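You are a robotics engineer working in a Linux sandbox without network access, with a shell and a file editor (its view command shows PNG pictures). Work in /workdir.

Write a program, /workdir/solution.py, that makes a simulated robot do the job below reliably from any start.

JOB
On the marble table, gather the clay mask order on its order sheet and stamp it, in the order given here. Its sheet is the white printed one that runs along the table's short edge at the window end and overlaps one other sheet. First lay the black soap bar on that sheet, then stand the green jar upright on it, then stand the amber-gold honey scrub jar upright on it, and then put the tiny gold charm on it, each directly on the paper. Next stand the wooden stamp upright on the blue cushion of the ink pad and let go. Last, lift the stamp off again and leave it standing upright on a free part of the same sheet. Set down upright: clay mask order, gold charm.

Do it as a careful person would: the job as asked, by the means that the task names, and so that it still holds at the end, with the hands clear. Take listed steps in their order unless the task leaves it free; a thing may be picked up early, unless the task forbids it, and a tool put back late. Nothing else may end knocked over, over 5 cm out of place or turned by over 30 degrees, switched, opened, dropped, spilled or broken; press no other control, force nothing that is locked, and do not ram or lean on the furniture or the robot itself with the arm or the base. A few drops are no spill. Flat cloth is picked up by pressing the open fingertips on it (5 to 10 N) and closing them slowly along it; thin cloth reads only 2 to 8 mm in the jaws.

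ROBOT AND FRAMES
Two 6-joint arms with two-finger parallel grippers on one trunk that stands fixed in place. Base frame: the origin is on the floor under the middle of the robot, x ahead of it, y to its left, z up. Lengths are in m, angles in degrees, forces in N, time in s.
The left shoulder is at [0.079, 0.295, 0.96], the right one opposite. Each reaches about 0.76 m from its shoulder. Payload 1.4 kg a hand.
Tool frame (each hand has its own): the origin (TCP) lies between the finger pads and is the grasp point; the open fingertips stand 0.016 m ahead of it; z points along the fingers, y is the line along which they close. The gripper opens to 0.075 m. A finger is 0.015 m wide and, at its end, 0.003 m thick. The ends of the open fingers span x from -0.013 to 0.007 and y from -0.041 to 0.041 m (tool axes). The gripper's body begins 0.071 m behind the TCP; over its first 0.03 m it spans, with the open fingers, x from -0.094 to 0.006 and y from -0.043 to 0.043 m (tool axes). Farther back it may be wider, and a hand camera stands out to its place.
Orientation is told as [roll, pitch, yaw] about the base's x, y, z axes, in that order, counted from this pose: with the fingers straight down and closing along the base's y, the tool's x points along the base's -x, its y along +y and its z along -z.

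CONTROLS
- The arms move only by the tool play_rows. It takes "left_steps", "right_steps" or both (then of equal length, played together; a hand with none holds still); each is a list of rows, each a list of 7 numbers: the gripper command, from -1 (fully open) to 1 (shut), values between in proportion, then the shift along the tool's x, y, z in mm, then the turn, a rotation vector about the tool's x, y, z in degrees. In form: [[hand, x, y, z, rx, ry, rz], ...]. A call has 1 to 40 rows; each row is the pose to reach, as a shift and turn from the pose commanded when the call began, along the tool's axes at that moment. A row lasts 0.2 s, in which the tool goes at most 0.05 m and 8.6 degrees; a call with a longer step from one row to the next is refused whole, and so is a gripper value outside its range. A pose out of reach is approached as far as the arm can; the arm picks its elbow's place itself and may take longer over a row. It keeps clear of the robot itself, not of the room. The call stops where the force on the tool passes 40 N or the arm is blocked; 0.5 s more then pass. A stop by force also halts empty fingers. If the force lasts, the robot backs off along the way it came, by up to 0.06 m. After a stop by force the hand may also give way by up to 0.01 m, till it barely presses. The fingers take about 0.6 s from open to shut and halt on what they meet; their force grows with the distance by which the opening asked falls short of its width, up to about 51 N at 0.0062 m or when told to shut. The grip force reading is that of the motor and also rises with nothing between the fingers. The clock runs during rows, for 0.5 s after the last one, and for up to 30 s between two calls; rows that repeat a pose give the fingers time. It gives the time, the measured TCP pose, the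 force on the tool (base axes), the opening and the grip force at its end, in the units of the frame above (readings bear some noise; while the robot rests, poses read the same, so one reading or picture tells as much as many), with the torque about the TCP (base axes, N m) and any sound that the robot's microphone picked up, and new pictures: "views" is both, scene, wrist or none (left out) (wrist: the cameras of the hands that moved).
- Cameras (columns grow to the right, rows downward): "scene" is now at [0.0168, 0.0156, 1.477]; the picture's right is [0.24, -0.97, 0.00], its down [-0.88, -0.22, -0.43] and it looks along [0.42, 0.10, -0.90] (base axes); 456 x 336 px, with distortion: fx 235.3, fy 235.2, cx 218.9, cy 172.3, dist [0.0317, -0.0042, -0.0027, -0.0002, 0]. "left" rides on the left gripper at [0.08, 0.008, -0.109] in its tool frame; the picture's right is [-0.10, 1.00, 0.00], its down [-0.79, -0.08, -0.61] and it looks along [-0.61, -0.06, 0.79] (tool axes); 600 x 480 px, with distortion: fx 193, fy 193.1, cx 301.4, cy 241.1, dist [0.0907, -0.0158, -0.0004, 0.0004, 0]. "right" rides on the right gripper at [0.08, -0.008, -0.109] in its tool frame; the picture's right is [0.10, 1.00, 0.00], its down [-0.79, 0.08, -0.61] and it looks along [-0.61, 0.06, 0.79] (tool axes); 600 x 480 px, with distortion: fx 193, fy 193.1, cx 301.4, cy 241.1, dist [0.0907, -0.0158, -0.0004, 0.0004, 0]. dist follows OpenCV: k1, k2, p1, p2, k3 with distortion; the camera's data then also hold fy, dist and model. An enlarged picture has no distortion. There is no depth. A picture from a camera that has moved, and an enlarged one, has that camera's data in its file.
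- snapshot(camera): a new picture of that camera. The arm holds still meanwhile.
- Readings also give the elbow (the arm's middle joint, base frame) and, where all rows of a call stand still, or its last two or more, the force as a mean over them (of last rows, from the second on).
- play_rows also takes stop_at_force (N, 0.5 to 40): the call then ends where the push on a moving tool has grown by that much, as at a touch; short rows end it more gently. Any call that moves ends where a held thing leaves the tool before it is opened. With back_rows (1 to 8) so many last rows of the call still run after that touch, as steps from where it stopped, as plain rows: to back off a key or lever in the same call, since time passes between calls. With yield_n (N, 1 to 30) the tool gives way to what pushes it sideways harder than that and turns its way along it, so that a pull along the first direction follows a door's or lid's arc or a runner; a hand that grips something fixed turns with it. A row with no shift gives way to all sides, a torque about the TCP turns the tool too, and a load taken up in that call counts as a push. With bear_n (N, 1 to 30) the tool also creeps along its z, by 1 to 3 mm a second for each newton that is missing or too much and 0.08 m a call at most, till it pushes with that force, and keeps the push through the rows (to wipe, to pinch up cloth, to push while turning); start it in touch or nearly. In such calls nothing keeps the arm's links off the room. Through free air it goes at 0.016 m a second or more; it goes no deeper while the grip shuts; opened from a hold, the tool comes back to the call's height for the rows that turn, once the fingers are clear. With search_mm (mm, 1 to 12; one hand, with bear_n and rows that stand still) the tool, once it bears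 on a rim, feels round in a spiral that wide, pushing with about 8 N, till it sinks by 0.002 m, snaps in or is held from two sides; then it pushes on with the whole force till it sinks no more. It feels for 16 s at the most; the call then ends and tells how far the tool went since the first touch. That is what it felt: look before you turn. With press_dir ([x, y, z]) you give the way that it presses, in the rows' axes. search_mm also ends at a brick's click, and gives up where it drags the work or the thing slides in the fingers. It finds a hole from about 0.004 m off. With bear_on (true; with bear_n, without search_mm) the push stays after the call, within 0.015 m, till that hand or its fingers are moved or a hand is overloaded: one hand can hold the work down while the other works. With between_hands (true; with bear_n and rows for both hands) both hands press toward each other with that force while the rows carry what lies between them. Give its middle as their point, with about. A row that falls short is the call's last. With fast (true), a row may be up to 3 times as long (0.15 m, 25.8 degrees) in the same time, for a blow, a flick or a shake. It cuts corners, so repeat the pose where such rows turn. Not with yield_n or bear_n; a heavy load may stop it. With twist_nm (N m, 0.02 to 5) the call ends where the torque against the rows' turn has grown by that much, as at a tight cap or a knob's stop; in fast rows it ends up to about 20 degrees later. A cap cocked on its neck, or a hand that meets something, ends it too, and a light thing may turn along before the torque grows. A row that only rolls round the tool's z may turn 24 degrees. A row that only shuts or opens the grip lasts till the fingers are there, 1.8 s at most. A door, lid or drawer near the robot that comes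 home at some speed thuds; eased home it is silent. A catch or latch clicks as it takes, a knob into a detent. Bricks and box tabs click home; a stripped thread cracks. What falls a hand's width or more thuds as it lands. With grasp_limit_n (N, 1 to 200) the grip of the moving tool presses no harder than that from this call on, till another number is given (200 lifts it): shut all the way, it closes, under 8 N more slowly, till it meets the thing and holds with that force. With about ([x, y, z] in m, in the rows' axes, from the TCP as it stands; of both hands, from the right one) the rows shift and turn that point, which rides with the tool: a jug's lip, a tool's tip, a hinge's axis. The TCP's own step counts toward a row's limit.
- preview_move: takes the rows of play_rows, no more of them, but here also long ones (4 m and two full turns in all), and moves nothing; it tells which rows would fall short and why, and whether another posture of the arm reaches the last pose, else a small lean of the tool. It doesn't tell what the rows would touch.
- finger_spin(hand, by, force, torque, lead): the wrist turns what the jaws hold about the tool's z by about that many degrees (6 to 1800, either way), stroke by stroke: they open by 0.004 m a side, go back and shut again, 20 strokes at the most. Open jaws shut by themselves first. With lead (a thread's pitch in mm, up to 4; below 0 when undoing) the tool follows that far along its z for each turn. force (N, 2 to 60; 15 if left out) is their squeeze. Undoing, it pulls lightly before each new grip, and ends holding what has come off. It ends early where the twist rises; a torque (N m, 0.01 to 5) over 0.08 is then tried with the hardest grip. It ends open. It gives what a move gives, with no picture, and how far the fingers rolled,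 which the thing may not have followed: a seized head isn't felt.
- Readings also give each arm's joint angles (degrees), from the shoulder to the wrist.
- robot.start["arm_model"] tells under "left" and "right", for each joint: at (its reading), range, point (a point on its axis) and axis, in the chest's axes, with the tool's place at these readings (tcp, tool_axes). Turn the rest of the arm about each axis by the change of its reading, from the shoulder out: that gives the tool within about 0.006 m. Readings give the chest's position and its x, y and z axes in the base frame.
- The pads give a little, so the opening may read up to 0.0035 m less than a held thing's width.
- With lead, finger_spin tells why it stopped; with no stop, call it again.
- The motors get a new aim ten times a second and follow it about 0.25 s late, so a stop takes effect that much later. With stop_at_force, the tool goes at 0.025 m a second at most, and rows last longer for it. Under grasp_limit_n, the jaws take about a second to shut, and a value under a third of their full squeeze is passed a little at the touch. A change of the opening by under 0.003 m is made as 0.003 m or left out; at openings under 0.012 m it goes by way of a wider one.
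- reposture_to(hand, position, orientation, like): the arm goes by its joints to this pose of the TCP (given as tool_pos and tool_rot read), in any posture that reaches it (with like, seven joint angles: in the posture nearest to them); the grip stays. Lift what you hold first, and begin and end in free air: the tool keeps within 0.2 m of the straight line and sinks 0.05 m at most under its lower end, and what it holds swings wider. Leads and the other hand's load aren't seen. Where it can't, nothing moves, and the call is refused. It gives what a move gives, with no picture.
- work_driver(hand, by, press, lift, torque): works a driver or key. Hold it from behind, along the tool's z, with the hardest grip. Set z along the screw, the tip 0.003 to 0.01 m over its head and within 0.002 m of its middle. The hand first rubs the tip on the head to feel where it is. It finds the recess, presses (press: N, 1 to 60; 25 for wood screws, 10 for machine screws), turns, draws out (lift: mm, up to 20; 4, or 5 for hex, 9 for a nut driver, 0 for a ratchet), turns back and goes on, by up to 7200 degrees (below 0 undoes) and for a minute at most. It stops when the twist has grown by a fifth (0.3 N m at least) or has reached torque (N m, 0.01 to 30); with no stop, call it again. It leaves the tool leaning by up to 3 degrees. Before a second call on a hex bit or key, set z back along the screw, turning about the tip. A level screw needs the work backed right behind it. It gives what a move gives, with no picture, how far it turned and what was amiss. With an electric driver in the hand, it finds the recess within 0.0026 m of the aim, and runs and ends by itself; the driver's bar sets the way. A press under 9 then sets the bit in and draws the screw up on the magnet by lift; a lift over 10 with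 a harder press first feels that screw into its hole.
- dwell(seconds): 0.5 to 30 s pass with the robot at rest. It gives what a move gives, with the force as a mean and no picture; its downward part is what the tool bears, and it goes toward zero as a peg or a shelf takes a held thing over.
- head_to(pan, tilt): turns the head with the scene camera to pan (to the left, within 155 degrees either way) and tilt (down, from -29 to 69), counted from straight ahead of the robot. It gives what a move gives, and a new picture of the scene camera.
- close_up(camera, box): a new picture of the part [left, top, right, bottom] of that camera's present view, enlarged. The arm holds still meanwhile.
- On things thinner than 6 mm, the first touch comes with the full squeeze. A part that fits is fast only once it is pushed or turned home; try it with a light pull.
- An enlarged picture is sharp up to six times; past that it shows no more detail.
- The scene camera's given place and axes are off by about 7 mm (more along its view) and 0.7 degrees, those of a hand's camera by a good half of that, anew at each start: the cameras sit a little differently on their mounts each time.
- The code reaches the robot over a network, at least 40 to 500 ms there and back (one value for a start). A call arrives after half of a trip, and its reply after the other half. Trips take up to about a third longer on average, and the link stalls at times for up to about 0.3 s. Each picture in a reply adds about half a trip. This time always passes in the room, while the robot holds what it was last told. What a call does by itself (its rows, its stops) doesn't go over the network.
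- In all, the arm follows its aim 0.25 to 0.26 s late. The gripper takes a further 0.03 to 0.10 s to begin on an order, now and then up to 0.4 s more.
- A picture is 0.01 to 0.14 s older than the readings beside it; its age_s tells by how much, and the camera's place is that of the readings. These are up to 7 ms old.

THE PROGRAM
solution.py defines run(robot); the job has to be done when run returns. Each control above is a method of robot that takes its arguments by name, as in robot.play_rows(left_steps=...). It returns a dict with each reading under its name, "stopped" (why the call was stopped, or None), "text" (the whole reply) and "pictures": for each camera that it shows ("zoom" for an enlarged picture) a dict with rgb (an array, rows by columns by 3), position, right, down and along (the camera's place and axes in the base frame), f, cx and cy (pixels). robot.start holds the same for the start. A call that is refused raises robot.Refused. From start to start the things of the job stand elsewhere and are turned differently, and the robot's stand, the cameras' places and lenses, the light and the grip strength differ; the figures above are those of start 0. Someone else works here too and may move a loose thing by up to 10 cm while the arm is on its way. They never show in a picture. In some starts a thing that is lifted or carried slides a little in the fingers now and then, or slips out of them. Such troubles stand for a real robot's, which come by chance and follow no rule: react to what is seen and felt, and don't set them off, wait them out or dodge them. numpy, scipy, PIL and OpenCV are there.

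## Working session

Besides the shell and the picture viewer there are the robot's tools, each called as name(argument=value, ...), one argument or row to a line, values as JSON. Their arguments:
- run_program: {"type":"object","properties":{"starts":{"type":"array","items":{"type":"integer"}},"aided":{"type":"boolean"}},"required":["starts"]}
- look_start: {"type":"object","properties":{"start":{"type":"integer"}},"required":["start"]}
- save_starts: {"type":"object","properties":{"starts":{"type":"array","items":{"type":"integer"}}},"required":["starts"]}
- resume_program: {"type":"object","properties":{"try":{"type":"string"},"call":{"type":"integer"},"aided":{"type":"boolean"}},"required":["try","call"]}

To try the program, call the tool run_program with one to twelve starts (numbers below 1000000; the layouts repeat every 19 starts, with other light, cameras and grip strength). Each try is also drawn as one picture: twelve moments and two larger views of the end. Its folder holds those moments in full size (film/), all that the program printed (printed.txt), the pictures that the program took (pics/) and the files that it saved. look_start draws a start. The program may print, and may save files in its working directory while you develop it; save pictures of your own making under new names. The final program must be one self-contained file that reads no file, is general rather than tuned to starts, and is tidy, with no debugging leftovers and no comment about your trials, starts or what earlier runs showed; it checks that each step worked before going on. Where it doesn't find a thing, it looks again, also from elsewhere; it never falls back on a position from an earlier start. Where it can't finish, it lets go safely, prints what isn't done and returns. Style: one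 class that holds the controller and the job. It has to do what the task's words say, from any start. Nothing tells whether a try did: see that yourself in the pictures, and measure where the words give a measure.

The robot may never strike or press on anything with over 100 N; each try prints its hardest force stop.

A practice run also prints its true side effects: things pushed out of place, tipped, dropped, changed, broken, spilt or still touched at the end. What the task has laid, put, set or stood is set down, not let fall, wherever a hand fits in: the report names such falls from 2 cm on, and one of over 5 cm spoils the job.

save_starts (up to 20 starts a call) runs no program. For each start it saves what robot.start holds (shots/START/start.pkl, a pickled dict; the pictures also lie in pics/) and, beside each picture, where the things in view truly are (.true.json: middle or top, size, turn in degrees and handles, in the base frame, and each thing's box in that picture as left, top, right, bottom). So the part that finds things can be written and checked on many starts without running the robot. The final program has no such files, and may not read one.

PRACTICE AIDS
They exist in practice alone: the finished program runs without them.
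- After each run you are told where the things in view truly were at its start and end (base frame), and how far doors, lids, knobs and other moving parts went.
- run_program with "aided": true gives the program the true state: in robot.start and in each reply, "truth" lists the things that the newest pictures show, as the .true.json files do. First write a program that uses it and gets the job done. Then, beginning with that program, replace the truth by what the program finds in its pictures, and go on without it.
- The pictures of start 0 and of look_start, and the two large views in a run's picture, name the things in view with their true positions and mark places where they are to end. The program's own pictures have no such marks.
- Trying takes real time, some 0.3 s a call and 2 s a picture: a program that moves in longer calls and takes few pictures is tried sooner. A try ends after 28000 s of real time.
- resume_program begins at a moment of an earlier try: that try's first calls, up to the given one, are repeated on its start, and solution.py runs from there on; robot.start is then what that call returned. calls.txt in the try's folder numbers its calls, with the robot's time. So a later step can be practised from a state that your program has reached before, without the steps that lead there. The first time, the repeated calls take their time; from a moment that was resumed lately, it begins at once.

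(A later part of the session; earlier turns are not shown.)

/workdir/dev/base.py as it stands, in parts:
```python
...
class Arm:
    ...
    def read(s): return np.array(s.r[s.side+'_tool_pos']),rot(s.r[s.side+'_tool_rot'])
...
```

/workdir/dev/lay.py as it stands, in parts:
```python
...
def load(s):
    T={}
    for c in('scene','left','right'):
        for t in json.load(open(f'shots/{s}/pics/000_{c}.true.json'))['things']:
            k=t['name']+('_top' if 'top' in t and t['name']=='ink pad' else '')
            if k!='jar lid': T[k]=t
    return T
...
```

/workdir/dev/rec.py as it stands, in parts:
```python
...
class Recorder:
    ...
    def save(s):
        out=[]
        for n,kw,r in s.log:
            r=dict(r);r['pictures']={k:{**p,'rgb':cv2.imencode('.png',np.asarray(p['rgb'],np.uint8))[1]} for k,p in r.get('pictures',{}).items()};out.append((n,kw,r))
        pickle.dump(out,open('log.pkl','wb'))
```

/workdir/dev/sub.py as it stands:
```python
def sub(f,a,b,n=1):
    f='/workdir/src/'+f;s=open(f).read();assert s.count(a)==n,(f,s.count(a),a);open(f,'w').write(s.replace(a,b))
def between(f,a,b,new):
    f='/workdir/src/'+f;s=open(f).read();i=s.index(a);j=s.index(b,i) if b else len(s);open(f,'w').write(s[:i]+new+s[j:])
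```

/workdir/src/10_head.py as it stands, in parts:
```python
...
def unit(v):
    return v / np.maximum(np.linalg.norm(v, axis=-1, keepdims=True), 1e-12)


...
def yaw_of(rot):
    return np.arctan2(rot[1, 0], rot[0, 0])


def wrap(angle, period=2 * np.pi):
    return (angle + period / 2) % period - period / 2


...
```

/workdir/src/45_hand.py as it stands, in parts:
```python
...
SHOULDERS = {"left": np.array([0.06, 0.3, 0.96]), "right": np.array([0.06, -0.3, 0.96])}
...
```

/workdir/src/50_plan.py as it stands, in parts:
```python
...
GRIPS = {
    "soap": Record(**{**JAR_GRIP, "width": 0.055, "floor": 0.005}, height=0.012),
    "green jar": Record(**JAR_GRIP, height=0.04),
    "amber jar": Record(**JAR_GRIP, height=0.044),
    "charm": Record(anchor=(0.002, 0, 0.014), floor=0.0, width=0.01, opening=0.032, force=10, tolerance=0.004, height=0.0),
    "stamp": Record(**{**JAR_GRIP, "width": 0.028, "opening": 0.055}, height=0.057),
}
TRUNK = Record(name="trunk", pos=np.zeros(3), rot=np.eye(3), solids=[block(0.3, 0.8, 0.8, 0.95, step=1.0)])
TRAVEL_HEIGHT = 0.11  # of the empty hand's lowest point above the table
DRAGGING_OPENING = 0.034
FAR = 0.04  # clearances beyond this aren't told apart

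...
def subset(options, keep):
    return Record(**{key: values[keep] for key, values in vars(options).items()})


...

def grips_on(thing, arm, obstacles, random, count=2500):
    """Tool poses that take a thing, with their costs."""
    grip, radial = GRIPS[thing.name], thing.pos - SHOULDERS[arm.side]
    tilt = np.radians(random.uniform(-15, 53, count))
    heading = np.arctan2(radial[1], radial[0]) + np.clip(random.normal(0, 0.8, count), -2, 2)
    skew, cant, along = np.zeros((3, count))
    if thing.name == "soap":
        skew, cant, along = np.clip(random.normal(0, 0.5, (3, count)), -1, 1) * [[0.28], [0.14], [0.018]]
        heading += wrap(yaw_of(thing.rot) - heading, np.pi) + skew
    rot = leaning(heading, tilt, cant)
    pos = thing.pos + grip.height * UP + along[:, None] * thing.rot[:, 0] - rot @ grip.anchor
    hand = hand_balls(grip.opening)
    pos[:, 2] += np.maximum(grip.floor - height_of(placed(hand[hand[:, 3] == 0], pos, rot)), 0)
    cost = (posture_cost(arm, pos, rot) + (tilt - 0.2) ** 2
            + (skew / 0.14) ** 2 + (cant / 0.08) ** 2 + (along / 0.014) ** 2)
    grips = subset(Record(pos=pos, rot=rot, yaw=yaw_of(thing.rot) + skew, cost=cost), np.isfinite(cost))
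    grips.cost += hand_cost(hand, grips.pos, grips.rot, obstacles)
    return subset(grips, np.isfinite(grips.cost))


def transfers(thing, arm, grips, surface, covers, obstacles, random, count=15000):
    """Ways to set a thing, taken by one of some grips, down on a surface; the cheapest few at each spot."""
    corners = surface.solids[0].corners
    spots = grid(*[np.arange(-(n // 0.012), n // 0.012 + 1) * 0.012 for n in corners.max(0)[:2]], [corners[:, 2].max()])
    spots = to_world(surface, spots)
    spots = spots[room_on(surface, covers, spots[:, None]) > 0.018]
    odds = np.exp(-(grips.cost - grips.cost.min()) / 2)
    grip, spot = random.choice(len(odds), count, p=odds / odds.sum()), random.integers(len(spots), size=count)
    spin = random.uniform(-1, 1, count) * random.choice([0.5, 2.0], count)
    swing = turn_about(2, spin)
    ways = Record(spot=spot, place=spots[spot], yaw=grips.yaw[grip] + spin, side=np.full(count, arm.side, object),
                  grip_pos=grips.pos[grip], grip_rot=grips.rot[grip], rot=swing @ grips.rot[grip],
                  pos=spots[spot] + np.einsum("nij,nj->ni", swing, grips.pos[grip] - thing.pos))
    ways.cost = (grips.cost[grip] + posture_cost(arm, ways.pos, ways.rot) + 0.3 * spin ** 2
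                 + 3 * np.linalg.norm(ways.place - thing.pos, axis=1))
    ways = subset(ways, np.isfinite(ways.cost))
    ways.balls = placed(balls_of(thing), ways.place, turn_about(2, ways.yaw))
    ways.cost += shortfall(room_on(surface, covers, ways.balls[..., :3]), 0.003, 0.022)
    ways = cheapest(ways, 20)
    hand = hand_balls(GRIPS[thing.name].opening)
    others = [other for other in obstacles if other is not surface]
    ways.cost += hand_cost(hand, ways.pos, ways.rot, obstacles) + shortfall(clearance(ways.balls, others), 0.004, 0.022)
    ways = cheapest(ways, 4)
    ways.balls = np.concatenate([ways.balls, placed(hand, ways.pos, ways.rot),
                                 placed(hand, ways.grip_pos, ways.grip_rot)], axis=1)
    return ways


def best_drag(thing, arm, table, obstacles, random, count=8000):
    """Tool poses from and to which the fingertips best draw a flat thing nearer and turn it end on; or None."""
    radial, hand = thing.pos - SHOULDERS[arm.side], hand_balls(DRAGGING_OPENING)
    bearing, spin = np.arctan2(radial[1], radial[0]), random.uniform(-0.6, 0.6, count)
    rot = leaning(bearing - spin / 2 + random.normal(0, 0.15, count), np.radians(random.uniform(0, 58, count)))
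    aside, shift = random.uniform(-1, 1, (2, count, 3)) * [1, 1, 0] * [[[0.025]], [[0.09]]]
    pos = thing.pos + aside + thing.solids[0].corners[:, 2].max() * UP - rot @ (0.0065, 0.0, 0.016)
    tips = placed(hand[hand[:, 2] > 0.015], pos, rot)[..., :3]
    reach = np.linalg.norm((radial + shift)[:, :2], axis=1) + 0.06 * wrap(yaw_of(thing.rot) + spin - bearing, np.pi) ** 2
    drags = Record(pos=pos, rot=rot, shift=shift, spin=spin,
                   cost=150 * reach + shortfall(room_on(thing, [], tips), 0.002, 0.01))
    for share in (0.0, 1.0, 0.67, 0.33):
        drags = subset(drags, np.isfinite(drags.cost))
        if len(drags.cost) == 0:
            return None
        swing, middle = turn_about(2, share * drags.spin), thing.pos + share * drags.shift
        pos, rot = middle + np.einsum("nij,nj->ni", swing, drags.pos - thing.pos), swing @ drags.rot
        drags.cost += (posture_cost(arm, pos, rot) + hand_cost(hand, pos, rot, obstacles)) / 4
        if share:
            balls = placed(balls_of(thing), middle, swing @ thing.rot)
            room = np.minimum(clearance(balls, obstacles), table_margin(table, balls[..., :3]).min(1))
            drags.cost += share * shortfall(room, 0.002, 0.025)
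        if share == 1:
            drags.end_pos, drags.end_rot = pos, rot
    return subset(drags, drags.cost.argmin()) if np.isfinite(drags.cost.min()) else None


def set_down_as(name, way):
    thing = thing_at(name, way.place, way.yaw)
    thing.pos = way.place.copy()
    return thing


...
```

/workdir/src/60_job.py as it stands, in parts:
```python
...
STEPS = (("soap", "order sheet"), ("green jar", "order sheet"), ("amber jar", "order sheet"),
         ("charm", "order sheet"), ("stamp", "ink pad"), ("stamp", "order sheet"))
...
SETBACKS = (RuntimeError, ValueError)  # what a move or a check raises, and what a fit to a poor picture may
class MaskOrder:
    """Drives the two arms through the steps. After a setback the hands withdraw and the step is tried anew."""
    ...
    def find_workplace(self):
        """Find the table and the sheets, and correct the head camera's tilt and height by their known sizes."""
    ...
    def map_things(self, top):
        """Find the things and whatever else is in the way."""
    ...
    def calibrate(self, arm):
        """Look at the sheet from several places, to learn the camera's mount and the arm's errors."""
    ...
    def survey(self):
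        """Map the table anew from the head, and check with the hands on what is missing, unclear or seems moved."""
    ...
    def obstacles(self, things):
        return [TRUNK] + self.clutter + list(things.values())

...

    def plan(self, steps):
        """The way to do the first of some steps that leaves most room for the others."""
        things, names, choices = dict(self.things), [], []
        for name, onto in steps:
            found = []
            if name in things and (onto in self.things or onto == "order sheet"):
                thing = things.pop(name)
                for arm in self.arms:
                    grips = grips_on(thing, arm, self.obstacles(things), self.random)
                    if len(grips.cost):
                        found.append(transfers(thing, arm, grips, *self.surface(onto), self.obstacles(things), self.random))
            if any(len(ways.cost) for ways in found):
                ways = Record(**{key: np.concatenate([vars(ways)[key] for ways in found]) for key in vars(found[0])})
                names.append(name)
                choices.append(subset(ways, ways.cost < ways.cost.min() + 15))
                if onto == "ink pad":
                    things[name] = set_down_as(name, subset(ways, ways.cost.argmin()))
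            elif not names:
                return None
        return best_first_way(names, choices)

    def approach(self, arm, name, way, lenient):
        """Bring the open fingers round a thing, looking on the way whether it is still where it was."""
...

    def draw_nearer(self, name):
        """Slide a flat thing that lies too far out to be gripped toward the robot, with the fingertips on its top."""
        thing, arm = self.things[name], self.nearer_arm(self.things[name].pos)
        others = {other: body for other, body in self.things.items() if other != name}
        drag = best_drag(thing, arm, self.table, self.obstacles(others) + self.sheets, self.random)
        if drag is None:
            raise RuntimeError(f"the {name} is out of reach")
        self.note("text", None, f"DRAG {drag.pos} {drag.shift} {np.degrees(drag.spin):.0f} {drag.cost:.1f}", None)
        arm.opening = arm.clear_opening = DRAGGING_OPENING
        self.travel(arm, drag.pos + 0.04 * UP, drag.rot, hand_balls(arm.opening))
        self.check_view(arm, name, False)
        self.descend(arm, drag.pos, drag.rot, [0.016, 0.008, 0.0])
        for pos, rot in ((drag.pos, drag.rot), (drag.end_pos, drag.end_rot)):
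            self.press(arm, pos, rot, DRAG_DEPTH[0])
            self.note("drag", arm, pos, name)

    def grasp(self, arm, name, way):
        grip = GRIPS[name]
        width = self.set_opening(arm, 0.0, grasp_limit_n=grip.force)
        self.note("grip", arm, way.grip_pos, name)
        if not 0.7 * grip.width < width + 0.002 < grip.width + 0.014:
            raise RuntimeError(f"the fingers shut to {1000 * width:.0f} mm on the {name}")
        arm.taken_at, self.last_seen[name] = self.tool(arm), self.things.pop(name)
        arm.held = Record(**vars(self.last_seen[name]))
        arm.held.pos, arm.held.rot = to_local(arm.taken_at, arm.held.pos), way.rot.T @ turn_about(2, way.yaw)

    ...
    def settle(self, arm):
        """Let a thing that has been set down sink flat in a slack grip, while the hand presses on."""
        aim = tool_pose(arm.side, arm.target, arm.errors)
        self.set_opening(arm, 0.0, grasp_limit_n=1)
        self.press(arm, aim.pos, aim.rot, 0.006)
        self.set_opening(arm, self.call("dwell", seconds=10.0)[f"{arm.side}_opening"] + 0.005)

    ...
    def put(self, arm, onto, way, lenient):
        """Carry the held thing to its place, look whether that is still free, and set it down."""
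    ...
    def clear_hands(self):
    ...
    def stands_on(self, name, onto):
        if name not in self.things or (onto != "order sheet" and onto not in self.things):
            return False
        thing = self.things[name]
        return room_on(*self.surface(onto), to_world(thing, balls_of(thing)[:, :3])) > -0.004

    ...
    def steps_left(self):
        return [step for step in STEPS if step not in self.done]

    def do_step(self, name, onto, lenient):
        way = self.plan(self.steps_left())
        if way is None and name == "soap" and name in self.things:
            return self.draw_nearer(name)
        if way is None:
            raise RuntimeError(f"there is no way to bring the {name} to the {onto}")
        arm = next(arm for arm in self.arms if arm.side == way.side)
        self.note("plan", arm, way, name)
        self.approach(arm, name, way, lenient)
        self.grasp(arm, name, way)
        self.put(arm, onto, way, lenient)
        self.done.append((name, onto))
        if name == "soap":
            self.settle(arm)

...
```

```bash
cd /workdir; sed -n 275,302p src/60_job.py; cat src/10_head.py; cat src/45_hand.py
```

```text
            points = 4 if other == name and name in self.things else 40
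            if fit.points[other] >= points and fit.support[other] < (0.55 if other == name and not lenient else 0.3):
                raise RuntimeError(f"the {other} is not where it was")
        if not fit.matched and not lenient:
            raise RuntimeError(f"the {arm.side} hand's view doesn't agree with the map")
        if name in self.things:
            self.things[name] = fit.things[name]

    def calibrate(self, arm):
        """Look at the sheet from several places, to learn the camera's mount and the arm's errors."""
        ahead = self.sheets[0].pos - SHOULDERS[arm.side]
        bearing, views, shift, matches = np.arctan2(ahead[1], ahead[0]), [], None, 0
        for attempt in range(9):
            aside, reach, heading, tilt = CALIBRATION_POSES[attempt % len(CALIBRATION_POSES)]
            pos = SHOULDERS[arm.side] + turn_about(2, bearing + aside) @ [reach, 0, 0.01 * attempt - 0.03]
            self.follow(arm, [joints_for(arm.side, pos, leaning(bearing + heading, tilt))])
            views.append(self.hand_picture(arm))
            if shift is None and len(views) >= 3:
                shift = fingertip_shift(views, arm.mount)
                if shift is not None:
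                    arm.mount.pos = arm.mount.pos - shift
            while views and shift is not None:
                matches += self.look(arm, views.pop(0)).matched
            if matches >= 3:
                self.note("text", None, f"mount {shift * 1000} after {attempt + 1}", None)
                return self.park(arm)
        raise RuntimeError(f"the {arm.side} hand's camera doesn't recognise the table")

"""Gather the clay mask order on its order sheet, ink the stamp and stand it on the sheet.

The head camera maps the table. Each hand camera is matched against that map to learn where
its hand truly is, because the joint readings are off by degrees. Grips and set-down places
are chosen together, so that the hand and its low-hanging camera stay clear of everything.
"""
import itertools
from types import SimpleNamespace as Record

import cv2
import numpy as np
from scipy.spatial import ConvexHull
from scipy.spatial.transform import Rotation

TABLE_Z = 0.76
TABLE_SIZE = (2.2, 1.156, 0.025)
UP = np.array([0.0, 0.0, 1.0])
FINGERS_DOWN = np.diag([-1.0, 1.0, -1.0])


# ---------------------------------------------------------------- geometry

def unit(v):
    return v / np.maximum(np.linalg.norm(v, axis=-1, keepdims=True), 1e-12)


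def turn(rotvec):
    return Rotation.from_rotvec(rotvec).as_matrix()


def turn_about(axis, angle):
    """Rotation matrices about the x (0), y (1) or z (2) axis."""
    return turn(np.multiply.outer(angle, np.eye(3)[axis]))


def turn_between(start, end):
    """Rotation vector, in the base frame, that takes one orientation to another."""
    return Rotation.from_matrix(end @ start.T).as_rotvec()


def yaw_of(rot):
    return np.arctan2(rot[1, 0], rot[0, 0])


def wrap(angle, period=2 * np.pi):
    return (angle + period / 2) % period - period / 2


def grid(*axes):
    return np.stack(np.meshgrid(*axes, indexing="ij"), -1).reshape(-1, len(axes))


def on_table(xy, height=0.0):
    xy = np.asarray(xy, float)[..., :2]
    return np.concatenate([xy, np.full(xy.shape[:-1] + (1,), TABLE_Z + height)], -1)


def to_world(body, points):
    return points @ body.rot.T + body.pos


def to_local(body, points):
    return (points - body.pos) @ body.rot


def carried(motion, body):
    """A copy of a body, taken along by a rigid motion."""
    return Record(**{**vars(body), "pos": to_world(motion, body.pos), "rot": motion.rot @ body.rot})


def motion_between(start, end):
    rot = end.rot @ start.rot.T
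    return Record(pos=end.pos - rot @ start.pos, rot=rot)



# ---------------------------------------------------------------- the arms and hands

SHOULDERS = {"left": np.array([0.06, 0.3, 0.96]), "right": np.array([0.06, -0.3, 0.96])}
# For heading, shoulder, elbow and the three wrist joints: the axis, and the link that follows.
LINKS = ((2, (0.02, 0.0, 0.0)), (1, (0.0, 0.0, 0.264)), (1, (-0.06, 0.0, 0.245)),
         (1, (0.0, 0.0, 0.074)), (0, (0.0, 0.0, 0.0)), (2, (0.044, 0.0, 0.1663)))
STRAIGHT_ELBOW = np.arctan2(0.06, 0.245)
JOINT_RANGES = np.radians([[-140, -85, 34, -86, -86, -116], [140, 115, 170, 86, 86, 116]])
# How far friction leaves each joint behind its command: at half a metre of reach, and per metre more.
FRICTION = np.radians([[0.09, 0.75, 0.5, 0.33, 0.35, 0.28], [0.0, 1.8, 1.0, 0.0, 0.0, 0.0]])
# What the readings miss: six joint offsets, a shift of the whole arm, a turn and a shift of the hand.
ERROR_SPREAD = np.array([0.015, 0.025, 0.025, 0.07, 0.03, 0.04] + [0.008] * 3 + [0.008] * 3 + [0.003] * 3)
ERROR_DRIFT = np.array([0.002, 0.003, 0.003, 0.005, 0.004, 0.004] + [0.001] * 3 + [0.002] * 3 + [0.0005] * 3)
FULL_OPENING = 0.075
FINGERTIP = np.array([0.0065, 0.0017, 0.0141])  # the tip of its silhouette in the tool frame, with y counted from the pad
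# Sections of a finger: z, x of its back edge, thickness.
FINGER = ((0.016, -0.007, 0.003), (0.006, -0.014, 0.005), (-0.005, -0.023, 0.008), (-0.017, -0.033, 0.014),
          (-0.03, -0.046, 0.021), (-0.046, -0.094, 0.027), (-0.062, -0.094, 0.03))


def leaning(heading, tilt, cant=0.0):
    """The tool's orientation with the fingers tilted forward along a heading, and canted sideways."""
    return turn_about(2, heading) @ turn_about(0, cant) @ turn_about(1, -tilt) @ FINGERS_DOWN


def tool_pose(side, joints, errors=np.zeros(15)):
    pos, rot = SHOULDERS[side] + errors[6:9], np.eye(3)
    for k, (axis, link) in enumerate(LINKS):
        rot = rot @ turn_about(axis, joints[..., k] + errors[k])
        pos = pos + rot @ link
    return Record(pos=pos + rot @ errors[12:], rot=rot @ turn(errors[9:12]))


def joints_for(side, pos, rot, errors=np.zeros(15)):
    """Joint readings that bring the tool to poses, or toward them with the elbow just past its range."""
    rot = rot @ turn(-errors[9:12])
    wrist = pos - rot @ (errors[12:] + LINKS[5][1]) - SHOULDERS[side] - errors[6:9]
    heading = np.arctan2(wrist[..., 1], wrist[..., 0])
    local = turn_about(2, -heading) @ rot
    pitch = np.arctan2(local[..., 0, 2], local[..., 2, 2]) % (2 * np.pi)
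    out = np.hypot(wrist[..., 0], wrist[..., 1]) - LINKS[0][1][0] - LINKS[3][1][2] * np.sin(pitch)
    up = wrist[..., 2] - LINKS[3][1][2] * np.cos(pitch)
    upper, lower = np.linalg.norm([LINKS[1][1], LINKS[2][1]], axis=1)
    bend = np.arccos(np.clip((out ** 2 + up ** 2 - upper ** 2 - lower ** 2) / (2 * upper * lower), -1, 1))
    bend = np.maximum(bend, JOINT_RANGES[0, 2] - 0.02 - STRAIGHT_ELBOW + errors[2])
    shoulder = np.arctan2(out, up) - np.arctan2(lower * np.sin(bend), upper + lower * np.cos(bend))
    elbow = bend + STRAIGHT_ELBOW
    return np.stack([heading, shoulder, elbow, pitch - shoulder - elbow, -np.arcsin(np.clip(local[..., 1, 2], -1, 1)),
                     np.arctan2(local[..., 1, 0], local[..., 1, 1])], -1) - errors[:6]


def joint_margin(joints):
    return np.minimum(joints - JOINT_RANGES[0], JOINT_RANGES[1] - joints).min(-1)


def twist_between(start, end):
    return np.concatenate([turn_between(start.rot, end.rot), end.pos - start.pos])


def error_rates(side, joints, errors):
    """How the tool turns and shifts with each of the errors; the first six are also the joints' rates."""
    pose = tool_pose(side, joints, errors)
    return np.transpose([twist_between(pose, tool_pose(side, joints, errors + 1e-5 * step)) / 1e-5
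                         for step in np.eye(len(errors))])


def finger_points(opening, side):
    return np.array([(x, side * (opening / 2 + y), z) for z, back, thickness in FINGER for y in (0.0, thickness)
                     for x in np.linspace(back, 0.0065, 2 + int(-back / 0.025))])


def hand_balls(opening):
    """The hand as balls in the tool frame: x, y, z and radius."""
    palm = grid(np.linspace(-0.094, 0.006, 5), np.linspace(-0.043, 0.043, 5), [-0.071])
    points = np.vstack([finger_points(opening, -1), finger_points(opening, 1), palm])
    camera = [(0.085, y, -0.117, 0.018) for y in (-0.008, 0.008)] + [(x, 0.0, -0.109, 0.008) for x in (0.02, 0.04, 0.06)]
    motors = [(-0.044, 0.0, -0.105, 0.035), (-0.044, 0.0, -0.165, 0.06), (0.03, 0.0, -0.17, 0.03)]
    return np.vstack([np.column_stack([points, np.zeros(len(points))]), camera, motors])


def mask_hand(view, tool, opening):
    """Mark the pixels of a hand camera's view that show the hand itself."""
    for side in (-1, 1):
        finger = finger_points(opening, side)
        for part in (finger[finger[:, 2] > -0.02], finger[finger[:, 2] < -0.01]):
            paint_hull(view.blind, project(view, to_world(tool, part)), 1)
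    paint_hull(view.blind, project(view, to_world(tool, grid((-0.094, 0.008), (-0.05, 0.05), (-0.06, -0.112)))), 1)
    view.blind = cv2.dilate(view.blind, np.ones((7, 7)))


def fingertip_shift(views, mount):
    """Where the TCP is seen in the tool frame, or None: the open fingers are what stays dark in all views."""
    lightness = np.max([view.rgb.mean(-1) for view in views], axis=0)
    camera, zoom, seen = Record(**{**vars(views[0]), **vars(mount)}), 4, []
    tips = np.array([FINGERTIP * [1, side, 1] + [0, side * FULL_OPENING / 2, 0] for side in (-1, 1)])
    for expected in project(camera, tips):
        window = np.dstack(np.meshgrid(*[np.arange(-30, 30, 1 / zoom)] * 2)) + expected
        patch = sample(lightness, window, cv2.INTER_CUBIC)
        dark, light = np.percentile(patch, [2, 60])
        _, labels, stats, _ = cv2.connectedComponentsWithStats((patch < (dark + light) / 2).astype(np.uint8))
        finger = np.bincount(labels[-1], minlength=2)[1:].argmax() + 1
        if light < 1.6 * dark or finger >= len(stats) or stats[finger, cv2.CC_STAT_TOP] == 0:
            return None
        row, below = stats[finger, cv2.CC_STAT_TOP], np.array([1, 4, 8, 12])
        sections = labels[np.minimum(row + zoom * below, len(labels) - 1)] == finger
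        if (np.abs(sections.sum(1) / zoom / (3.3 + below) - 1) > 0.3).any():  # not the taper of a finger
            return None
        seen.append([window[row, sections[0], 0].mean(), window[row, 0, 1] - 0.3])
    shift = np.zeros(3)
    for _ in range(4):
        misfit = (seen - project(camera, tips + shift)).ravel()
        rates = [(project(camera, tips + shift + 1e-5 * axis) - project(camera, tips + shift)).ravel() / 1e-5
                 for axis in np.eye(3)]
        shift += np.linalg.lstsq(np.transpose(rates), misfit, rcond=None)[0]
    return shift if np.abs(misfit).max() < 2.0 and np.linalg.norm(shift) < 0.04 else None
```

```bash
cd /workdir; cat src/20_shapes.py; cat dev/worlds.py dev/feas.py; cat /tmp/dr.py; cat dev/exp2.py; cat dev/sub.py
```

```text
# ---------------------------------------------------------------- shapes of the things

# Colours as logs of ratios to the marble: (brightness, blue over red, green over red), and their spread.
# The lids have a second shade, for when they mirror something dark.
PAINTS = {
    "marble": ((-0.05, 0.0, 0.0), (0.25, 0.09, 0.06)),
    "paper": ((0.12, 0.24, 0.07), (0.25, 0.09, 0.06)),
    "plain": ((0.0, 0.1, 0.03), (0.3, 0.22, 0.1)),
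    "mat": ((-0.5, 0.0, -0.03), (0.2, 0.12, 0.06)),
    "black": ((-1.25, 0.08, 0.0), (0.4, 0.2, 0.1)),
    "band": ((0.05, 0.09, 0.05), (0.3, 0.15, 0.1)),
    "lid": ((-0.7, -0.5, -0.11), (0.4, 0.17, 0.08), (-2.0, -0.45, -0.2), (0.5, 0.3, 0.25)),
    "green": ((-0.3, 0.16, 0.22), (0.35, 0.2, 0.1)),
    "amber": ((-0.6, -0.95, -0.2), (0.35, 0.27, 0.12)),
    "label": ((-0.1, 0.22, 0.07), (0.35, 0.18, 0.08)),
    "gold": ((-0.4, -0.62, -0.14), (0.35, 0.27, 0.1)),
    "wood": ((-0.4, -0.48, -0.19), (0.3, 0.17, 0.08)),
    "blue": ((-0.6, 1.14, 0.49), (0.4, 0.35, 0.2)),
}
# Which way brightness, redness and blueness change on entering a paint from its surroundings.
CONTRASTS = {
    "paper": (0.25, 0.0, 0.97), "mat": (-1.0, 0.0, 0.0), "black": (-1.0, 0.0, 0.0),
    "gold": (-0.4, 0.2, -0.9), "wood": (-0.4, 0.3, -0.85), "blue": (0.0, -0.3, 0.95),
}


def solid(points, paint=None, step=0.002, is_round=False):
    """A convex solid, with points along its edges and the two face normals at each."""
    hull = ConvexHull(points)
    normals = hull.equations[:, :3]
    edges = []
    for face, (corners, neighbours) in enumerate(zip(hull.simplices, hull.neighbors)):
        for k, other in enumerate(neighbours):
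            if other > face and normals[face] @ normals[other] < 0.99999:
                a, b = hull.points[np.delete(corners, k)]
                count = int(np.linalg.norm(b - a) / step) + 1
                edges += [(a + (b - a) * (i + 0.5) / count, unit(b - a), normals[face], normals[other])
                          for i in range(count)]
    at, along, one, two = np.array(edges).transpose(1, 0, 2)
    corners = hull.points[hull.vertices]
    centre = corners.mean(0)
    return Record(corners=corners, planes=np.unique(hull.equations.round(6), axis=0), centre=centre,
                  radius=np.linalg.norm(corners - centre, axis=1).max(), paint=paint, is_round=is_round,
                  at=at, along=along, faces=(one, two))


def block(length, width, bottom, top, paint=None, x=0.0, y=0.0, bevel=0.0, step=0.002):
    half = np.array([length, width, top - bottom]) / 2
    signs = grid(*[(-1, 1)] * 3)
    corners = np.vstack([signs * (half - bevel * (1 - axis)) for axis in np.eye(3)])
    return solid(corners + [x, y, (top + bottom) / 2], paint, step)


def lathed(profile, paint=None, sides=28, step=0.002):
    """A solid of revolution from (radius, height) pairs."""
    angles = np.arange(sides) * 2 * np.pi / sides
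    return solid(np.array([(r * np.cos(a), r * np.sin(a), z) for r, z in profile for a in angles]), paint, step, True)


def jar_shape(height, paint):
    return Record(period=0.0, key="lid", key_height=height, solids=[
        lathed([(0.023, 0.0), (0.0243, 0.002), (0.0243, height - 0.013)], paint),
        lathed([(0.0265, height - 0.014), (0.0265, height - 0.0008)]),
        lathed([(0.026, height - 0.0007), (0.026, height - 0.0003)], "lid")])


def sheet_shape(level):
    return Record(solids=[block(0.21, 0.297, level, level + 0.0002, "paper")])


# period: the turn after which a thing looks the same (0 if round); key: the paint that gives it away.
SHAPES = {
    "table": Record(solids=[block(*TABLE_SIZE[:2], -TABLE_SIZE[2], 0.0, x=TABLE_SIZE[0] / 2, step=0.004)]),
    "order sheet": sheet_shape(0.0001),
    "other sheet": sheet_shape(0.0007),
    "soap": Record(period=np.pi, key="black", key_height=0.02, solids=[
        block(0.08, 0.055, 0.0, 0.024, "black", bevel=0.002),
        block(0.034, 0.0556, 0.0003, 0.0243, "band", bevel=0.002)]),
    "green jar": jar_shape(0.052, "green"),
    "amber jar": jar_shape(0.056, "amber"),
    "cream jar": jar_shape(0.054, "label"),
    "charm": Record(period=0.0, key="gold", key_height=0.005, solids=[
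        lathed([(0.0055, 0.0), (0.0053, 0.0015), (0.0037, 0.005)], "gold", 16, 0.001),
        lathed([(0.0038, 0.004), (0.0032, 0.0102), (0.0018, 0.012)], "gold", 16, 0.001),
        lathed([(0.003, 0.0125), (0.003, 0.019)], "open", 8)]),
    "stamp": Record(period=np.pi, key="wood", key_height=0.03, solids=[
        block(0.062, 0.029, 0.003, 0.021, "wood", bevel=0.0015),
        block(0.058, 0.025, 0.0, 0.003, "open"),
        lathed([(0.0075, 0.019), (0.0066, 0.042)], "wood", 16),
        lathed([(0.0066, 0.039), (0.0115, 0.053), (0.0142, 0.063), (0.012, 0.074), (0.004, 0.077)], "wood", 20)]),
    "ink pad": Record(period=2 * np.pi, key="blue", key_height=0.014, solids=[
        block(0.1, 0.062, 0.01, 0.014, "blue"),
        block(0.11, 0.072, 0.0, 0.007, "black", y=0.072),
        *[block(0.11, 0.003, 0.0, 0.016, "black", y=y) for y in (-0.0345, 0.0345)],
        *[block(0.003, 0.072, 0.0, 0.016, "black", x=x) for x in (-0.0535, 0.0535)]]),
}


def thing_at(name, xy, yaw=0.0):
    return Record(name=name, solids=SHAPES[name].solids, pos=on_table(xy), rot=turn_about(2, yaw))

import copy
_S=pickle.load(open('/workdir/dev/states.pkl','rb'))
def sheet_pose(t):
    c=np.array(t['own_corners']);x=unit(c[0]-c[1]);return Record(pos=on_table(c.mean(0)),rot=turn_about(2,np.arctan2(x[1],x[0])))
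def first_truth(run):
    log=pickle.load(open(f'/workdir/runs/{run}/log.pkl','rb'));T={}
    for n,kw,r in log[:30]:
        for t in r.get('truth',[]):
            if t['name']!='ink pad' or 'top' in t: T.setdefault(t['name'],t)
    return T
import os
if not os.path.exists('/workdir/dev/truths.pkl'):
    pickle.dump({int(r.split('start')[1]):first_truth(r.split('/')[-1]) for r in sorted(glob.glob('/workdir/runs/039_*')+glob.glob('/workdir/runs/040_*')+glob.glob('/workdir/runs/045_*'))},open('/workdir/dev/truths.pkl','wb'))
_T=pickle.load(open('/workdir/dev/truths.pkl','rb'))
def world(n,seed=0):
    J=MaskOrder.__new__(MaskOrder);base=copy.deepcopy(_S[58]);vars(J).update(base);T=_T[n]
    m=motion_between(sheet_pose(_T[58]['clay mask order sheet']),sheet_pose(T['clay mask order sheet']))
    J.table=carried(m,J.table);J.sheets=[carried(m,s) for s in J.sheets];J.mat=carried(m,J.mat);J.clutter=[carried(m,c) for c in J.clutter]
    J.things={TRUE[k]:thing_at(TRUE[k],t.get('top',t.get('centre')),np.radians(t['yaw'])) for k,t in T.items() if k in TRUE and 'sheet' not in k}
    J.arms=copy.deepcopy(_S[58+seed%10]['arms']);J.random=np.random.default_rng(seed)
    return J
def shove(J,name,rng,turn_sd=0.25):
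    th=J.things[name];others=[t for k,t in J.things.items() if k!=name]+J.clutter
    for _ in range(200):
        a=rng.uniform(0,2*np.pi);d=rng.uniform(0.03,0.1);t=thing_at(name,th.pos[:2]+d*np.array([np.cos(a),np.sin(a)]),yaw_of(th.rot)+rng.normal(0,turn_sd))
        b=placed(balls_of(t),t.pos,t.rot)
        if table_margin(J.table,b[:,:3]).min()>0.01 and clearance(b,others)>0.005: J.things[name]=t;return True
exec(open('/workdir/dev/lib.py').read());exec(open('/workdir/dev/worlds.py').read())
import collections
rng=np.random.default_rng(int(sys.argv[1]));C=collections.Counter();bad=[]
for n in range(38,57):
    J0=world(n,n)
    for k,(name,onto) in enumerate(STEPS):
        for rep in range(3):
          for who in ([name] if onto!='ink pad' else [name,onto]) if k<5 else []:
            J=copy.copy(J0);J.things=dict(J0.things);shove(J,who,rng)
            w=J.plan([(name,onto)]);C[who,'n']+=1
            if w is None: C[who,'none']+=1;bad.append((n,k,who,J));print(n,who,J.things[who].pos[:2].round(3),round(np.degrees(yaw_of(J.things[who].rot))),flush=True)
        w=J0.plan(STEPS[k:k+3]) or J0.plan(STEPS[k:k+1])
        if w is None: print('BASE none',n,name);J0.things.pop(name);continue
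        J0.things[name]=set_down_as(name,w)
print(sorted(C.items()));pickle.dump([(n,k,who,vars(J)) for n,k,who,J in bad],open(f'/workdir/dev/bad{sys.argv[1]}.pkl','wb'))
exec(open('/workdir/dev/lib.py').read())
for f in (1,2):
  for n,k,who,v in pickle.load(open(f'/workdir/dev/bad{f}.pkl','rb')):
    if who!='soap': continue
    J=MaskOrder.__new__(MaskOrder);vars(J).update(v);out=[]
    for it in range(3):
        th=J.things['soap'];arm=J.nearer_arm(th.pos);t=time.time()
        d=best_drag(th,arm,J.table,J.obstacles({k:b for k,b in J.things.items() if k!='soap'})+J.sheets,J.random)
        if d is None: out.append('NODRAG');break
        J.things['soap']=thing_at('soap',th.pos+d.shift,yaw_of(th.rot)+d.spin);w=J.plan(STEPS[:1])
        out.append(f"{th.pos[:2].round(3)} d{np.linalg.norm((th.pos-SHOULDERS[arm.side])[:2]):.3f}->{np.linalg.norm((th.pos+d.shift-SHOULDERS[arm.side])[:2]):.3f} sh{(d.shift[:2]*1000).round()} sp{np.degrees(d.spin):.0f} cost {w and round(w.cost,1)}")
        if w: break
    print(n,round(np.degrees(yaw_of(th.rot))),out,flush=True)
DRAG_DEPTH=[0.04]
class Exp(Debug):
    T={}
    def call(s,c,**k):
        r=super().call(c,**k)
        for t in r.get('truth',[]): s.T[t['name']]=t
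        return r
    def work(s):
        s.clear_hands();s.map_things(s.find_workplace());s.calibrate(s.arms[1]);s.survey()
        global best_drag
        orig=best_drag
        for k in range(4):
            def bd(thing,arm,table,obst,random):
                sh=SHOULDERS[arm.side].copy()
                d=orig(thing,arm,table,obst,random) if k%2 else None
                if d is None:
                    best=None
                    for _ in range(25):
                        e=orig(thing,arm,table,obst,random,60)
                        if e and np.linalg.norm(e.shift)>0.04 and e.cost<125 and (best is None or e.shift[0]>best.shift[0]): best=e
                    d=best
                s.d=d;return d
            best_drag=bd;DRAG_DEPTH[0]=(0.035,0.035,0.06,0.06)[k];t0=s.T['soap bar']
            try: s.draw_nearer('soap')
            except SETBACKS as e: print(e)
            s.clear_hands();s.survey();t=s.T['soap bar']
            if s.d: print('plan',(1000*s.d.shift[:2]).round(),round(np.degrees(s.d.spin)),'got',(1000*(np.array(t['centre'])-t0['centre']))[:2].round(),round(np.degrees(wrap(np.radians(t['yaw']-t0['yaw'])))),'tilt',t['tilt'],[l.split('soap')[1].split(' w')[0] for l in s.lines if ' drag ' in l][-2:])
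        s.done=list(STEPS)
def run(robot):
    robot=Recorder(robot);J=Exp(robot)
    try: J.run()
    except Exception: traceback.print_exc(file=sys.stdout)
    robot.save();open('notes.txt','w').write('\n'.join(J.lines)+'\n')
def sub(f,a,b,n=1):
    f='/workdir/src/'+f;s=open(f).read();assert s.count(a)==n,(f,s.count(a),a);open(f,'w').write(s.replace(a,b))
def between(f,a,b,new):
    f='/workdir/src/'+f;s=open(f).read();i=s.index(a);j=s.index(b,i) if b else len(s);open(f,'w').write(s[:i]+new+s[j:])
```

```bash
cd /workdir; cp -r src src_bak6; cat > /tmp/wide.py <<'E'
exec(open('/workdir/dev/lib.py').read())
src=open('/workdir/src/50_plan.py').read()
i=src.index('def grips_on');j=src.index('def transfers');base=src[i:j]
B=[(n,v) for f in (1,2) for n,k,who,v in pickle.load(open(f'/workdir/dev/bad{f}.pkl','rb')) if who=='soap']
for lim,cnt in (("[[0.28], [0.14], [0.018]]",20000),("[[0.28], [0.14], [0.028]]",20000),("[[0.28], [0.22], [0.028]]",20000),("[[0.35], [0.22], [0.028]]",20000),("[[0.35], [0.3], [0.03]]",20000)):
    exec(base.replace("[[0.28], [0.14], [0.018]]",lim).replace("2500",str(cnt)).replace("random.normal(0, 0.5, (3","random.normal(0, 0.8, (3"))
    out=[]
    for n,v in B:
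        J=MaskOrder.__new__(MaskOrder);vars(J).update(v);w=J.plan(STEPS[:1]);out.append(w and round(float(w.cost)))
    print(lim,sum(o is not None for o in out),out,flush=True)
for n,v in B:
    th=v['things']['soap'];r=th.pos-SHOULDERS['right'];print(n,np.linalg.norm(r[:2]).round(3),round(np.degrees(wrap(yaw_of(th.rot)-np.arctan2(r[1],r[0]),np.pi))),end=' | ')
E
python3 /tmp/wide.py; cat dev/dbg.py; cat dev/judge.py; cat dev/brief.sh
```

```text
[[0.28], [0.14], [0.018]] 4 [None, None, None, None, 13, None, None, None, 10, None, None, None, 13, 18, None, None]
[[0.28], [0.14], [0.028]] 6 [None, None, None, None, 12, None, None, None, 10, None, None, 15, 14, 18, 22, None]
[[0.28], [0.22], [0.028]] 8 [None, None, None, None, 12, None, 23, None, 10, 17, None, 17, 14, 19, 16, None]
[[0.35], [0.22], [0.028]] 12 [25, None, None, None, 12, 29, 19, 19, 11, 16, 23, 17, 13, 19, 16, None]
[[0.35], [0.3], [0.03]] 13 [23, None, None, None, 13, 28, 19, 20, 12, 16, 23, 17, 14, 19, 15, 29]
40 0.632 -86 | 40 0.682 -84 | 40 0.644 -88 | 46 0.717 -75 | 50 0.628 74 | 50 0.699 56 | 51 0.626 -87 | 53 0.67 71 | 53 0.649 68 | 54 0.649 -75 | 40 0.684 -61 | 41 0.733 -5 | 46 0.673 -62 | 50 0.701 39 | 53 0.676 63 | 55 0.683 77 | import sys
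SHOTS=False
class Debug(MaskOrder):
    lines=[]
    def say(s,*a): s.lines.append(f"[{getattr(s.robot,'i',len(s.robot.log)-1)}] "+' '.join(str(x) for x in a))
    def note(s,tag,arm,x,name):
        R=s.reading;d=arm and arm.side
        if tag=='plan':
            z=x.grip_rot[:,2];s.say('PLAN',name,d,'cost',round(float(x.cost),1),'tilt',round(np.degrees(np.arccos(-z[2]))),'to',x.place[:2]*1000)
        elif tag=='map':
            s.say('MAP',' '.join(f"{k[:5]}({1000*t.pos[0]:.0f},{1000*t.pos[1]:.0f} {t.score:.2f} {x.support[k]:.1f})" for k,t in s.things.items()),f"sheet {x.support['order sheet']:.1f}")
        elif tag=='search':
            s.say(' search',name and (name.name,name.pos*1000,round(float(name.score),2)))
        elif tag=='look':
            s.say(' look',round(x.share,2),np.degrees(x.twist[:3]).round(1),(x.twist[3:]*1000).round(1),' '.join(f"{k[:5]} {v:.1f}/{x.points[k]}" for k,v in x.support.items() if x.points[k]),((x.things[name].pos-s.things[name].pos)[:2]*1000).round(1) if name in s.things else '')
        elif tag=='text': s.say(' ',x)
        else:
            s.say(' ',tag,name,((s.tool(arm).pos-x)*1000).round(1),'F',R[d+'_force'],'w',R[d+'_opening'],R[d+'_grip_force'])
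            if SHOTS and tag in('at','grip','down','open'): s.robot.close_up(camera=d,box=[200,160,400,320])
def run(robot):
    robot=Recorder(robot);J=Debug(robot)
    try: J.run()
    except Exception: traceback.print_exc(file=sys.stdout)
    robot.save();open('notes.txt','w').write('\n'.join(J.lines)+'\n')
"judge aided logs: margins on sheet / pad, tilts, gaps, how far things were nudged while not held"
exec(open('/workdir/dev/lib.py').read())
np.set_printoptions(precision=0)
NAMES=['soap','green jar','amber jar','charm','stamp']
def inside(c,p):
    c=np.array(c)[:,:2];m=c.mean(0);d=[]
    for a,b in zip(c,np.roll(c,-1,0)):
        n=unit(np.array([b[1]-a[1],a[0]-b[0]]));n*=np.sign(n@(m-a));d.append((p[:,:2]-a)@n)
    return np.min(d,0)
def body(n,t):
    b=thing_at(n,t['centre'],np.radians(t['yaw']));return b
for run in sys.argv[1:]:
    log=pickle.load(open(f'/workdir/runs/{run}/log.pkl','rb'));S={};held=None;pad=[];nudge={};top={};J=MaskOrder.__new__(MaskOrder);J.reading=log[0][2];first={};seq=[];maxt={}
    for i,(n,kw,r) in enumerate(log):
        J.reading={**J.reading,**r};old=dict(S)
        for t in r.get('truth',[]):
            k=TRUE.get(t['name'],t['name'])
            if k=='ink pad' and 'top' not in t: continue
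            S[k]=t;first.setdefault(k,t)
        was=held
        if n=='play_rows':
            s='left' if 'left_steps' in kw else 'right';shut=kw[s+'_steps'][-1][0]>0.99
            if shut and held is None: held=min([k for k in NAMES if k in S],key=lambda k:np.linalg.norm(S[k]['centre']-J.read_tool(s).pos))
            if not shut and held: seq.append(held[:2]);held=None
        for k in NAMES+['cream jar']:
            if k in S: maxt[k]=max(maxt.get(k,0),S[k]['tilt'])
            if k in S and k in old and k not in(held,was):
                d=np.linalg.norm(np.array(S[k]['centre'])-old[k]['centre'])*1000
                if d>4: nudge.setdefault(k[:5],[]).append(f"{d:.0f}@{i}")
        if held and held in S: top[held]=max(top.get(held,0),S[held]['centre'][2]-first[held]['centre'][2])
        if n=='snapshot' and kw['camera']=='scene' and 'stamp' in S and S['stamp']['centre'][2]>0.808:
            P=thing_at('ink pad',S['ink pad']['top'],np.radians(S['ink pad']['yaw']));b=body('stamp',S['stamp'])
            pad.append(f"{1000*room_on(P,[],to_world(b,b.solids[0].corners)):.0f}t{S['stamp']['tilt']}")
    B={k:body(k,S[k]) for k in NAMES if k in S};pts={k:to_world(b,np.vstack([p.at for p in b.solids])) for k,b in B.items()}
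    m=[f"{1000*inside(S['order sheet']['own_corners'],pts[k]).min():.0f}" for k in B]
    sh=np.array(S['order sheet']['own_corners']);sh0=np.array(first['order sheet']['own_corners'])
    other=S.get('bath salts order sheet');om=''
    if other: om=f" oth {min(-1000*inside(other['own_corners'],pts[k]).max() for k in B):.0f}"
    gap=min((clearance(np.c_[pts[k],0*pts[k][:,0]],[B[j] for j in B if j!=k]),k) for k in B)
    print(run[4:],'.'.join(seq),'| in',' '.join(m)+om,'| tilt',[S[k]['tilt'] for k in B],'max',max(maxt.values()),'| gap',round(gap[0]*1000),'| pad',' '.join(pad),'| sheet',round(1000*np.abs(sh-sh0).max()),'| high',[round(1000*top.get(k,0)) for k in NAMES],'|',nudge)
for r in "$@"; do echo "== $r"; cat runs/$r/printed.txt | head -20; grep -v -e look -e touch -e MAP runs/$r/notes.txt | sed 's/ F \[[^]]*\]//' | cut -c1-110 | awk '/PLAN/{printf "\n%s |",$0;next}{ $1=""; printf "%s;",$0}' | sed 's/  */ /g; s/ green jar \[/[/g; s/ amber jar \[/[/g; s/ soap \[/[/g; s/ charm \[/[/g; s/ stamp \[/[/g'; echo; done
```

```bash
cd /workdir; cat > /tmp/e1.py <<'E'
exec(open('/workdir/dev/sub.py').read())
between('50_plan.py','def best_drag','def set_down_as','')
sub('50_plan.py','DRAGGING_OPENING = 0.034\n','')
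between('60_job.py','    def draw_nearer','    def grasp','')
sub('60_job.py','''        way = self.plan(self.steps_left())
        if way is None and name == "soap" and name in self.things:
            return self.draw_nearer(name)
''','''        way = self.plan(self.steps_left(), USUAL_GRIPS) or self.plan([(name, onto)], AWKWARD_GRIPS)
''')
sub('60_job.py','def plan(self, steps):','def plan(self, steps, choice):')
sub('60_job.py','grips_on(thing, arm, self.obstacles(things), self.random)','grips_on(thing, arm, self.obstacles(things), choice, self.random)')
sub('50_plan.py','''def grips_on(thing, arm, obstacles, random, count=2500):
    """Tool poses that take a thing, with their costs."""
    grip, radial = GRIPS[thing.name], thing.pos - SHOULDERS[arm.side]
''','''def grips_on(thing, arm, obstacles, choice, random):
    """Tool poses that take a thing, with their costs."""
    grip, radial, count = GRIPS[thing.name], thing.pos - SHOULDERS[arm.side], choice.count
''')
sub('50_plan.py','np.clip(random.normal(0, 0.5, (3, count)), -1, 1) * [[0.28], [0.14], [0.018]]','(np.clip(random.normal(0, choice.spread, (count, 3)), -1, 1) * choice.limits).T')
sub('50_plan.py','TRUNK = Record(','''# How many grips to weigh, and how far one on the soap may be skewed, canted and shifted toward an end.
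USUAL_GRIPS = Record(count=2500, spread=0.5, limits=(0.28, 0.14, 0.018))
AWKWARD_GRIPS = Record(count=25000, spread=0.9, limits=(0.35, 0.21, 0.028))
TRUNK = Record(''')
E
python3 /tmp/e1.py
cat > dev/exp3.py <<'E'
class Exp(Debug):
    T={}
    def call(s,c,**k):
        r=super().call(c,**k)
        for t in r.get('truth',[]): s.T[t['name']]=t
        return r
    def work(s):
        s.clear_hands();s.map_things(s.find_workplace());s.calibrate(s.arms[1]);s.survey()
        global grips_on
        orig=grips_on;arms=s.arms
        for k in range(3):
            def go(thing,arm,obst,choice,random):
                g=orig(thing,arm,obst,choice,random)
                if arm.side=='left': return subset(g,np.zeros(len(g.cost),bool))
                skew=g.yaw-yaw_of(thing.rot);cant=np.arcsin(g.rot[:,2,1]);h=unit(-g.rot[:,:,0]*[1,1,0]);al=((g.pos-thing.pos)*h).sum(1);tilt=np.arccos(-g.rot[:,2,2])
                keep=(np.abs(skew)>0.33)&(np.abs(cant)>0.17)&(al<-0.024)&(tilt>0.6)&(skew*cant*SIGN>0)
                return subset(g,keep)
            grips_on=go;t0=s.T['soap bar']
            w=s.plan(STEPS[:1],Record(count=60000,spread=1.5,limits=AWKWARD_GRIPS.limits))
            if w is None: print('none');break
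            arm=s.arms[1]
            try:
                s.approach(arm,'soap',w,False);s.grasp(arm,'soap',w);wd=s.reading['right_opening'];s.put(arm,'order sheet',w,False);s.settle(arm)
            except SETBACKS as e: print(e);wd=0
            s.clear_hands();s.survey();t=s.T['soap bar']
            print('w',wd,'miss',(1000*(np.array(t['centre'])-w.place)).round(),round(np.degrees(wrap(np.radians(t['yaw'])-w.yaw,np.pi))),'tilt',t['tilt'],s.stands_on(*STEPS[0]))
        s.done=list(STEPS)
def run(robot):
    robot=Recorder(robot);J=Exp(robot)
    try: J.run()
    except Exception: traceback.print_exc(file=sys.stdout)
    robot.save();open('notes.txt','w').write('\n'.join(J.lines)+'\n')
E
cat > /tmp/w2.py <<'E'
exec(open('/workdir/dev/lib.py').read())
B=[(n,who,v) for f in (1,2) for n,k,who,v in pickle.load(open(f'/workdir/dev/bad{f}.pkl','rb'))]
for n,who,v in B:
    J=MaskOrder.__new__(MaskOrder);vars(J).update(v);t=time.time();step=[s for s in STEPS if who in s][0];w=J.plan([step],AWKWARD_GRIPS)
    if w is None: print(n,who,None);continue
    th=v['things'][step[0]];g=w.grip_rot;h=unit(-g[:,0]*[1,1,0]);skew=wrap(np.arctan2(h[1],h[0])-yaw_of(th.rot),np.pi)
    print(n,who,round(float(w.cost)),'skew %.2f cant %.2f along %.3f tilt %.2f'%(skew,np.arcsin(g[2,1]),(w.grip_pos-th.pos)@h,np.arccos(-g[2,2])),round(time.time()-t,1))
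E
cat dev/lib.py | head -20; python3 /tmp/w2.py
```

```text
import glob,pickle,sys,time
for _f in sorted(glob.glob('/workdir/src/[0-9]*.py')): exec(compile(open(_f).read(),_f,'exec'))
sys.path.insert(0,'/workdir/dev')
from mont import mont
np.set_printoptions(precision=4,suppress=True,linewidth=200)
def draw(view,things,scale=1,fit=True):
    im=np.clip(view.rgb[...,::-1],0,255).astype(np.uint8).copy()
    im[view.blind>0]=im[view.blind>0]//2+np.array([40,0,0],np.uint8)
    im=cv2.resize(im,None,fx=scale,fy=scale,interpolation=cv2.INTER_CUBIC)
    line=outline(view,things)
    if len(line.points):
        off,seen=edge_offsets(view,line,3)
        for p,o,s in zip(line.pixels,off,seen):
            q=((p+0.5)*scale-0.5)*8
            cv2.circle(im,(int(q[0]),int(q[1])),6,(0,255,0) if s and abs(o)<1.2 else (0,0,255),-1,cv2.LINE_AA,3)
    return im
TRUE={'soap bar':'soap','clay mask jar':'green jar','scrub jar':'amber jar','cream jar':'cream jar','small gold charm':'charm','rubber stamp':'stamp','ink pad':'ink pad','clay mask order sheet':'order sheet'}
def truth_of(replies):
    T={}
    for r in replies:
38 charm None
38 charm None
40 soap 26 skew 0.09 cant 0.21 along 0.023 tilt 0.93 0.2
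40 soap None
40 soap None
42 charm None
46 soap None
50 soap 13 skew -0.08 cant -0.19 along 0.006 tilt 0.84 0.3
50 soap 29 skew -0.08 cant -0.21 along -0.028 tilt 0.94 0.3
51 soap 19 skew 0.10 cant 0.21 along -0.003 tilt 0.90 0.3
53 soap 21 skew -0.10 cant -0.21 along -0.017 tilt 0.90 0.3
53 soap 11 skew -0.11 cant -0.13 along 0.000 tilt 0.89 0.3
54 soap 16 skew 0.05 cant 0.21 along 0.004 tilt 0.92 0.2
54 charm None
40 soap 24 skew 0.10 cant 0.21 along -0.029 tilt 0.91 0.3
41 soap 18 skew -0.36 cant 0.15 along -0.028 tilt 0.91 0.3
44 charm None
46 soap 14 skew -0.02 cant 0.21 along -0.007 tilt 0.90 0.3
50 soap 19 skew -0.18 cant -0.14 along -0.022 tilt 0.89 0.3
53 soap 15 skew -0.15 cant -0.17 along -0.006 tilt 0.89 0.3
54 charm None
55 soap None
56 charm None
```

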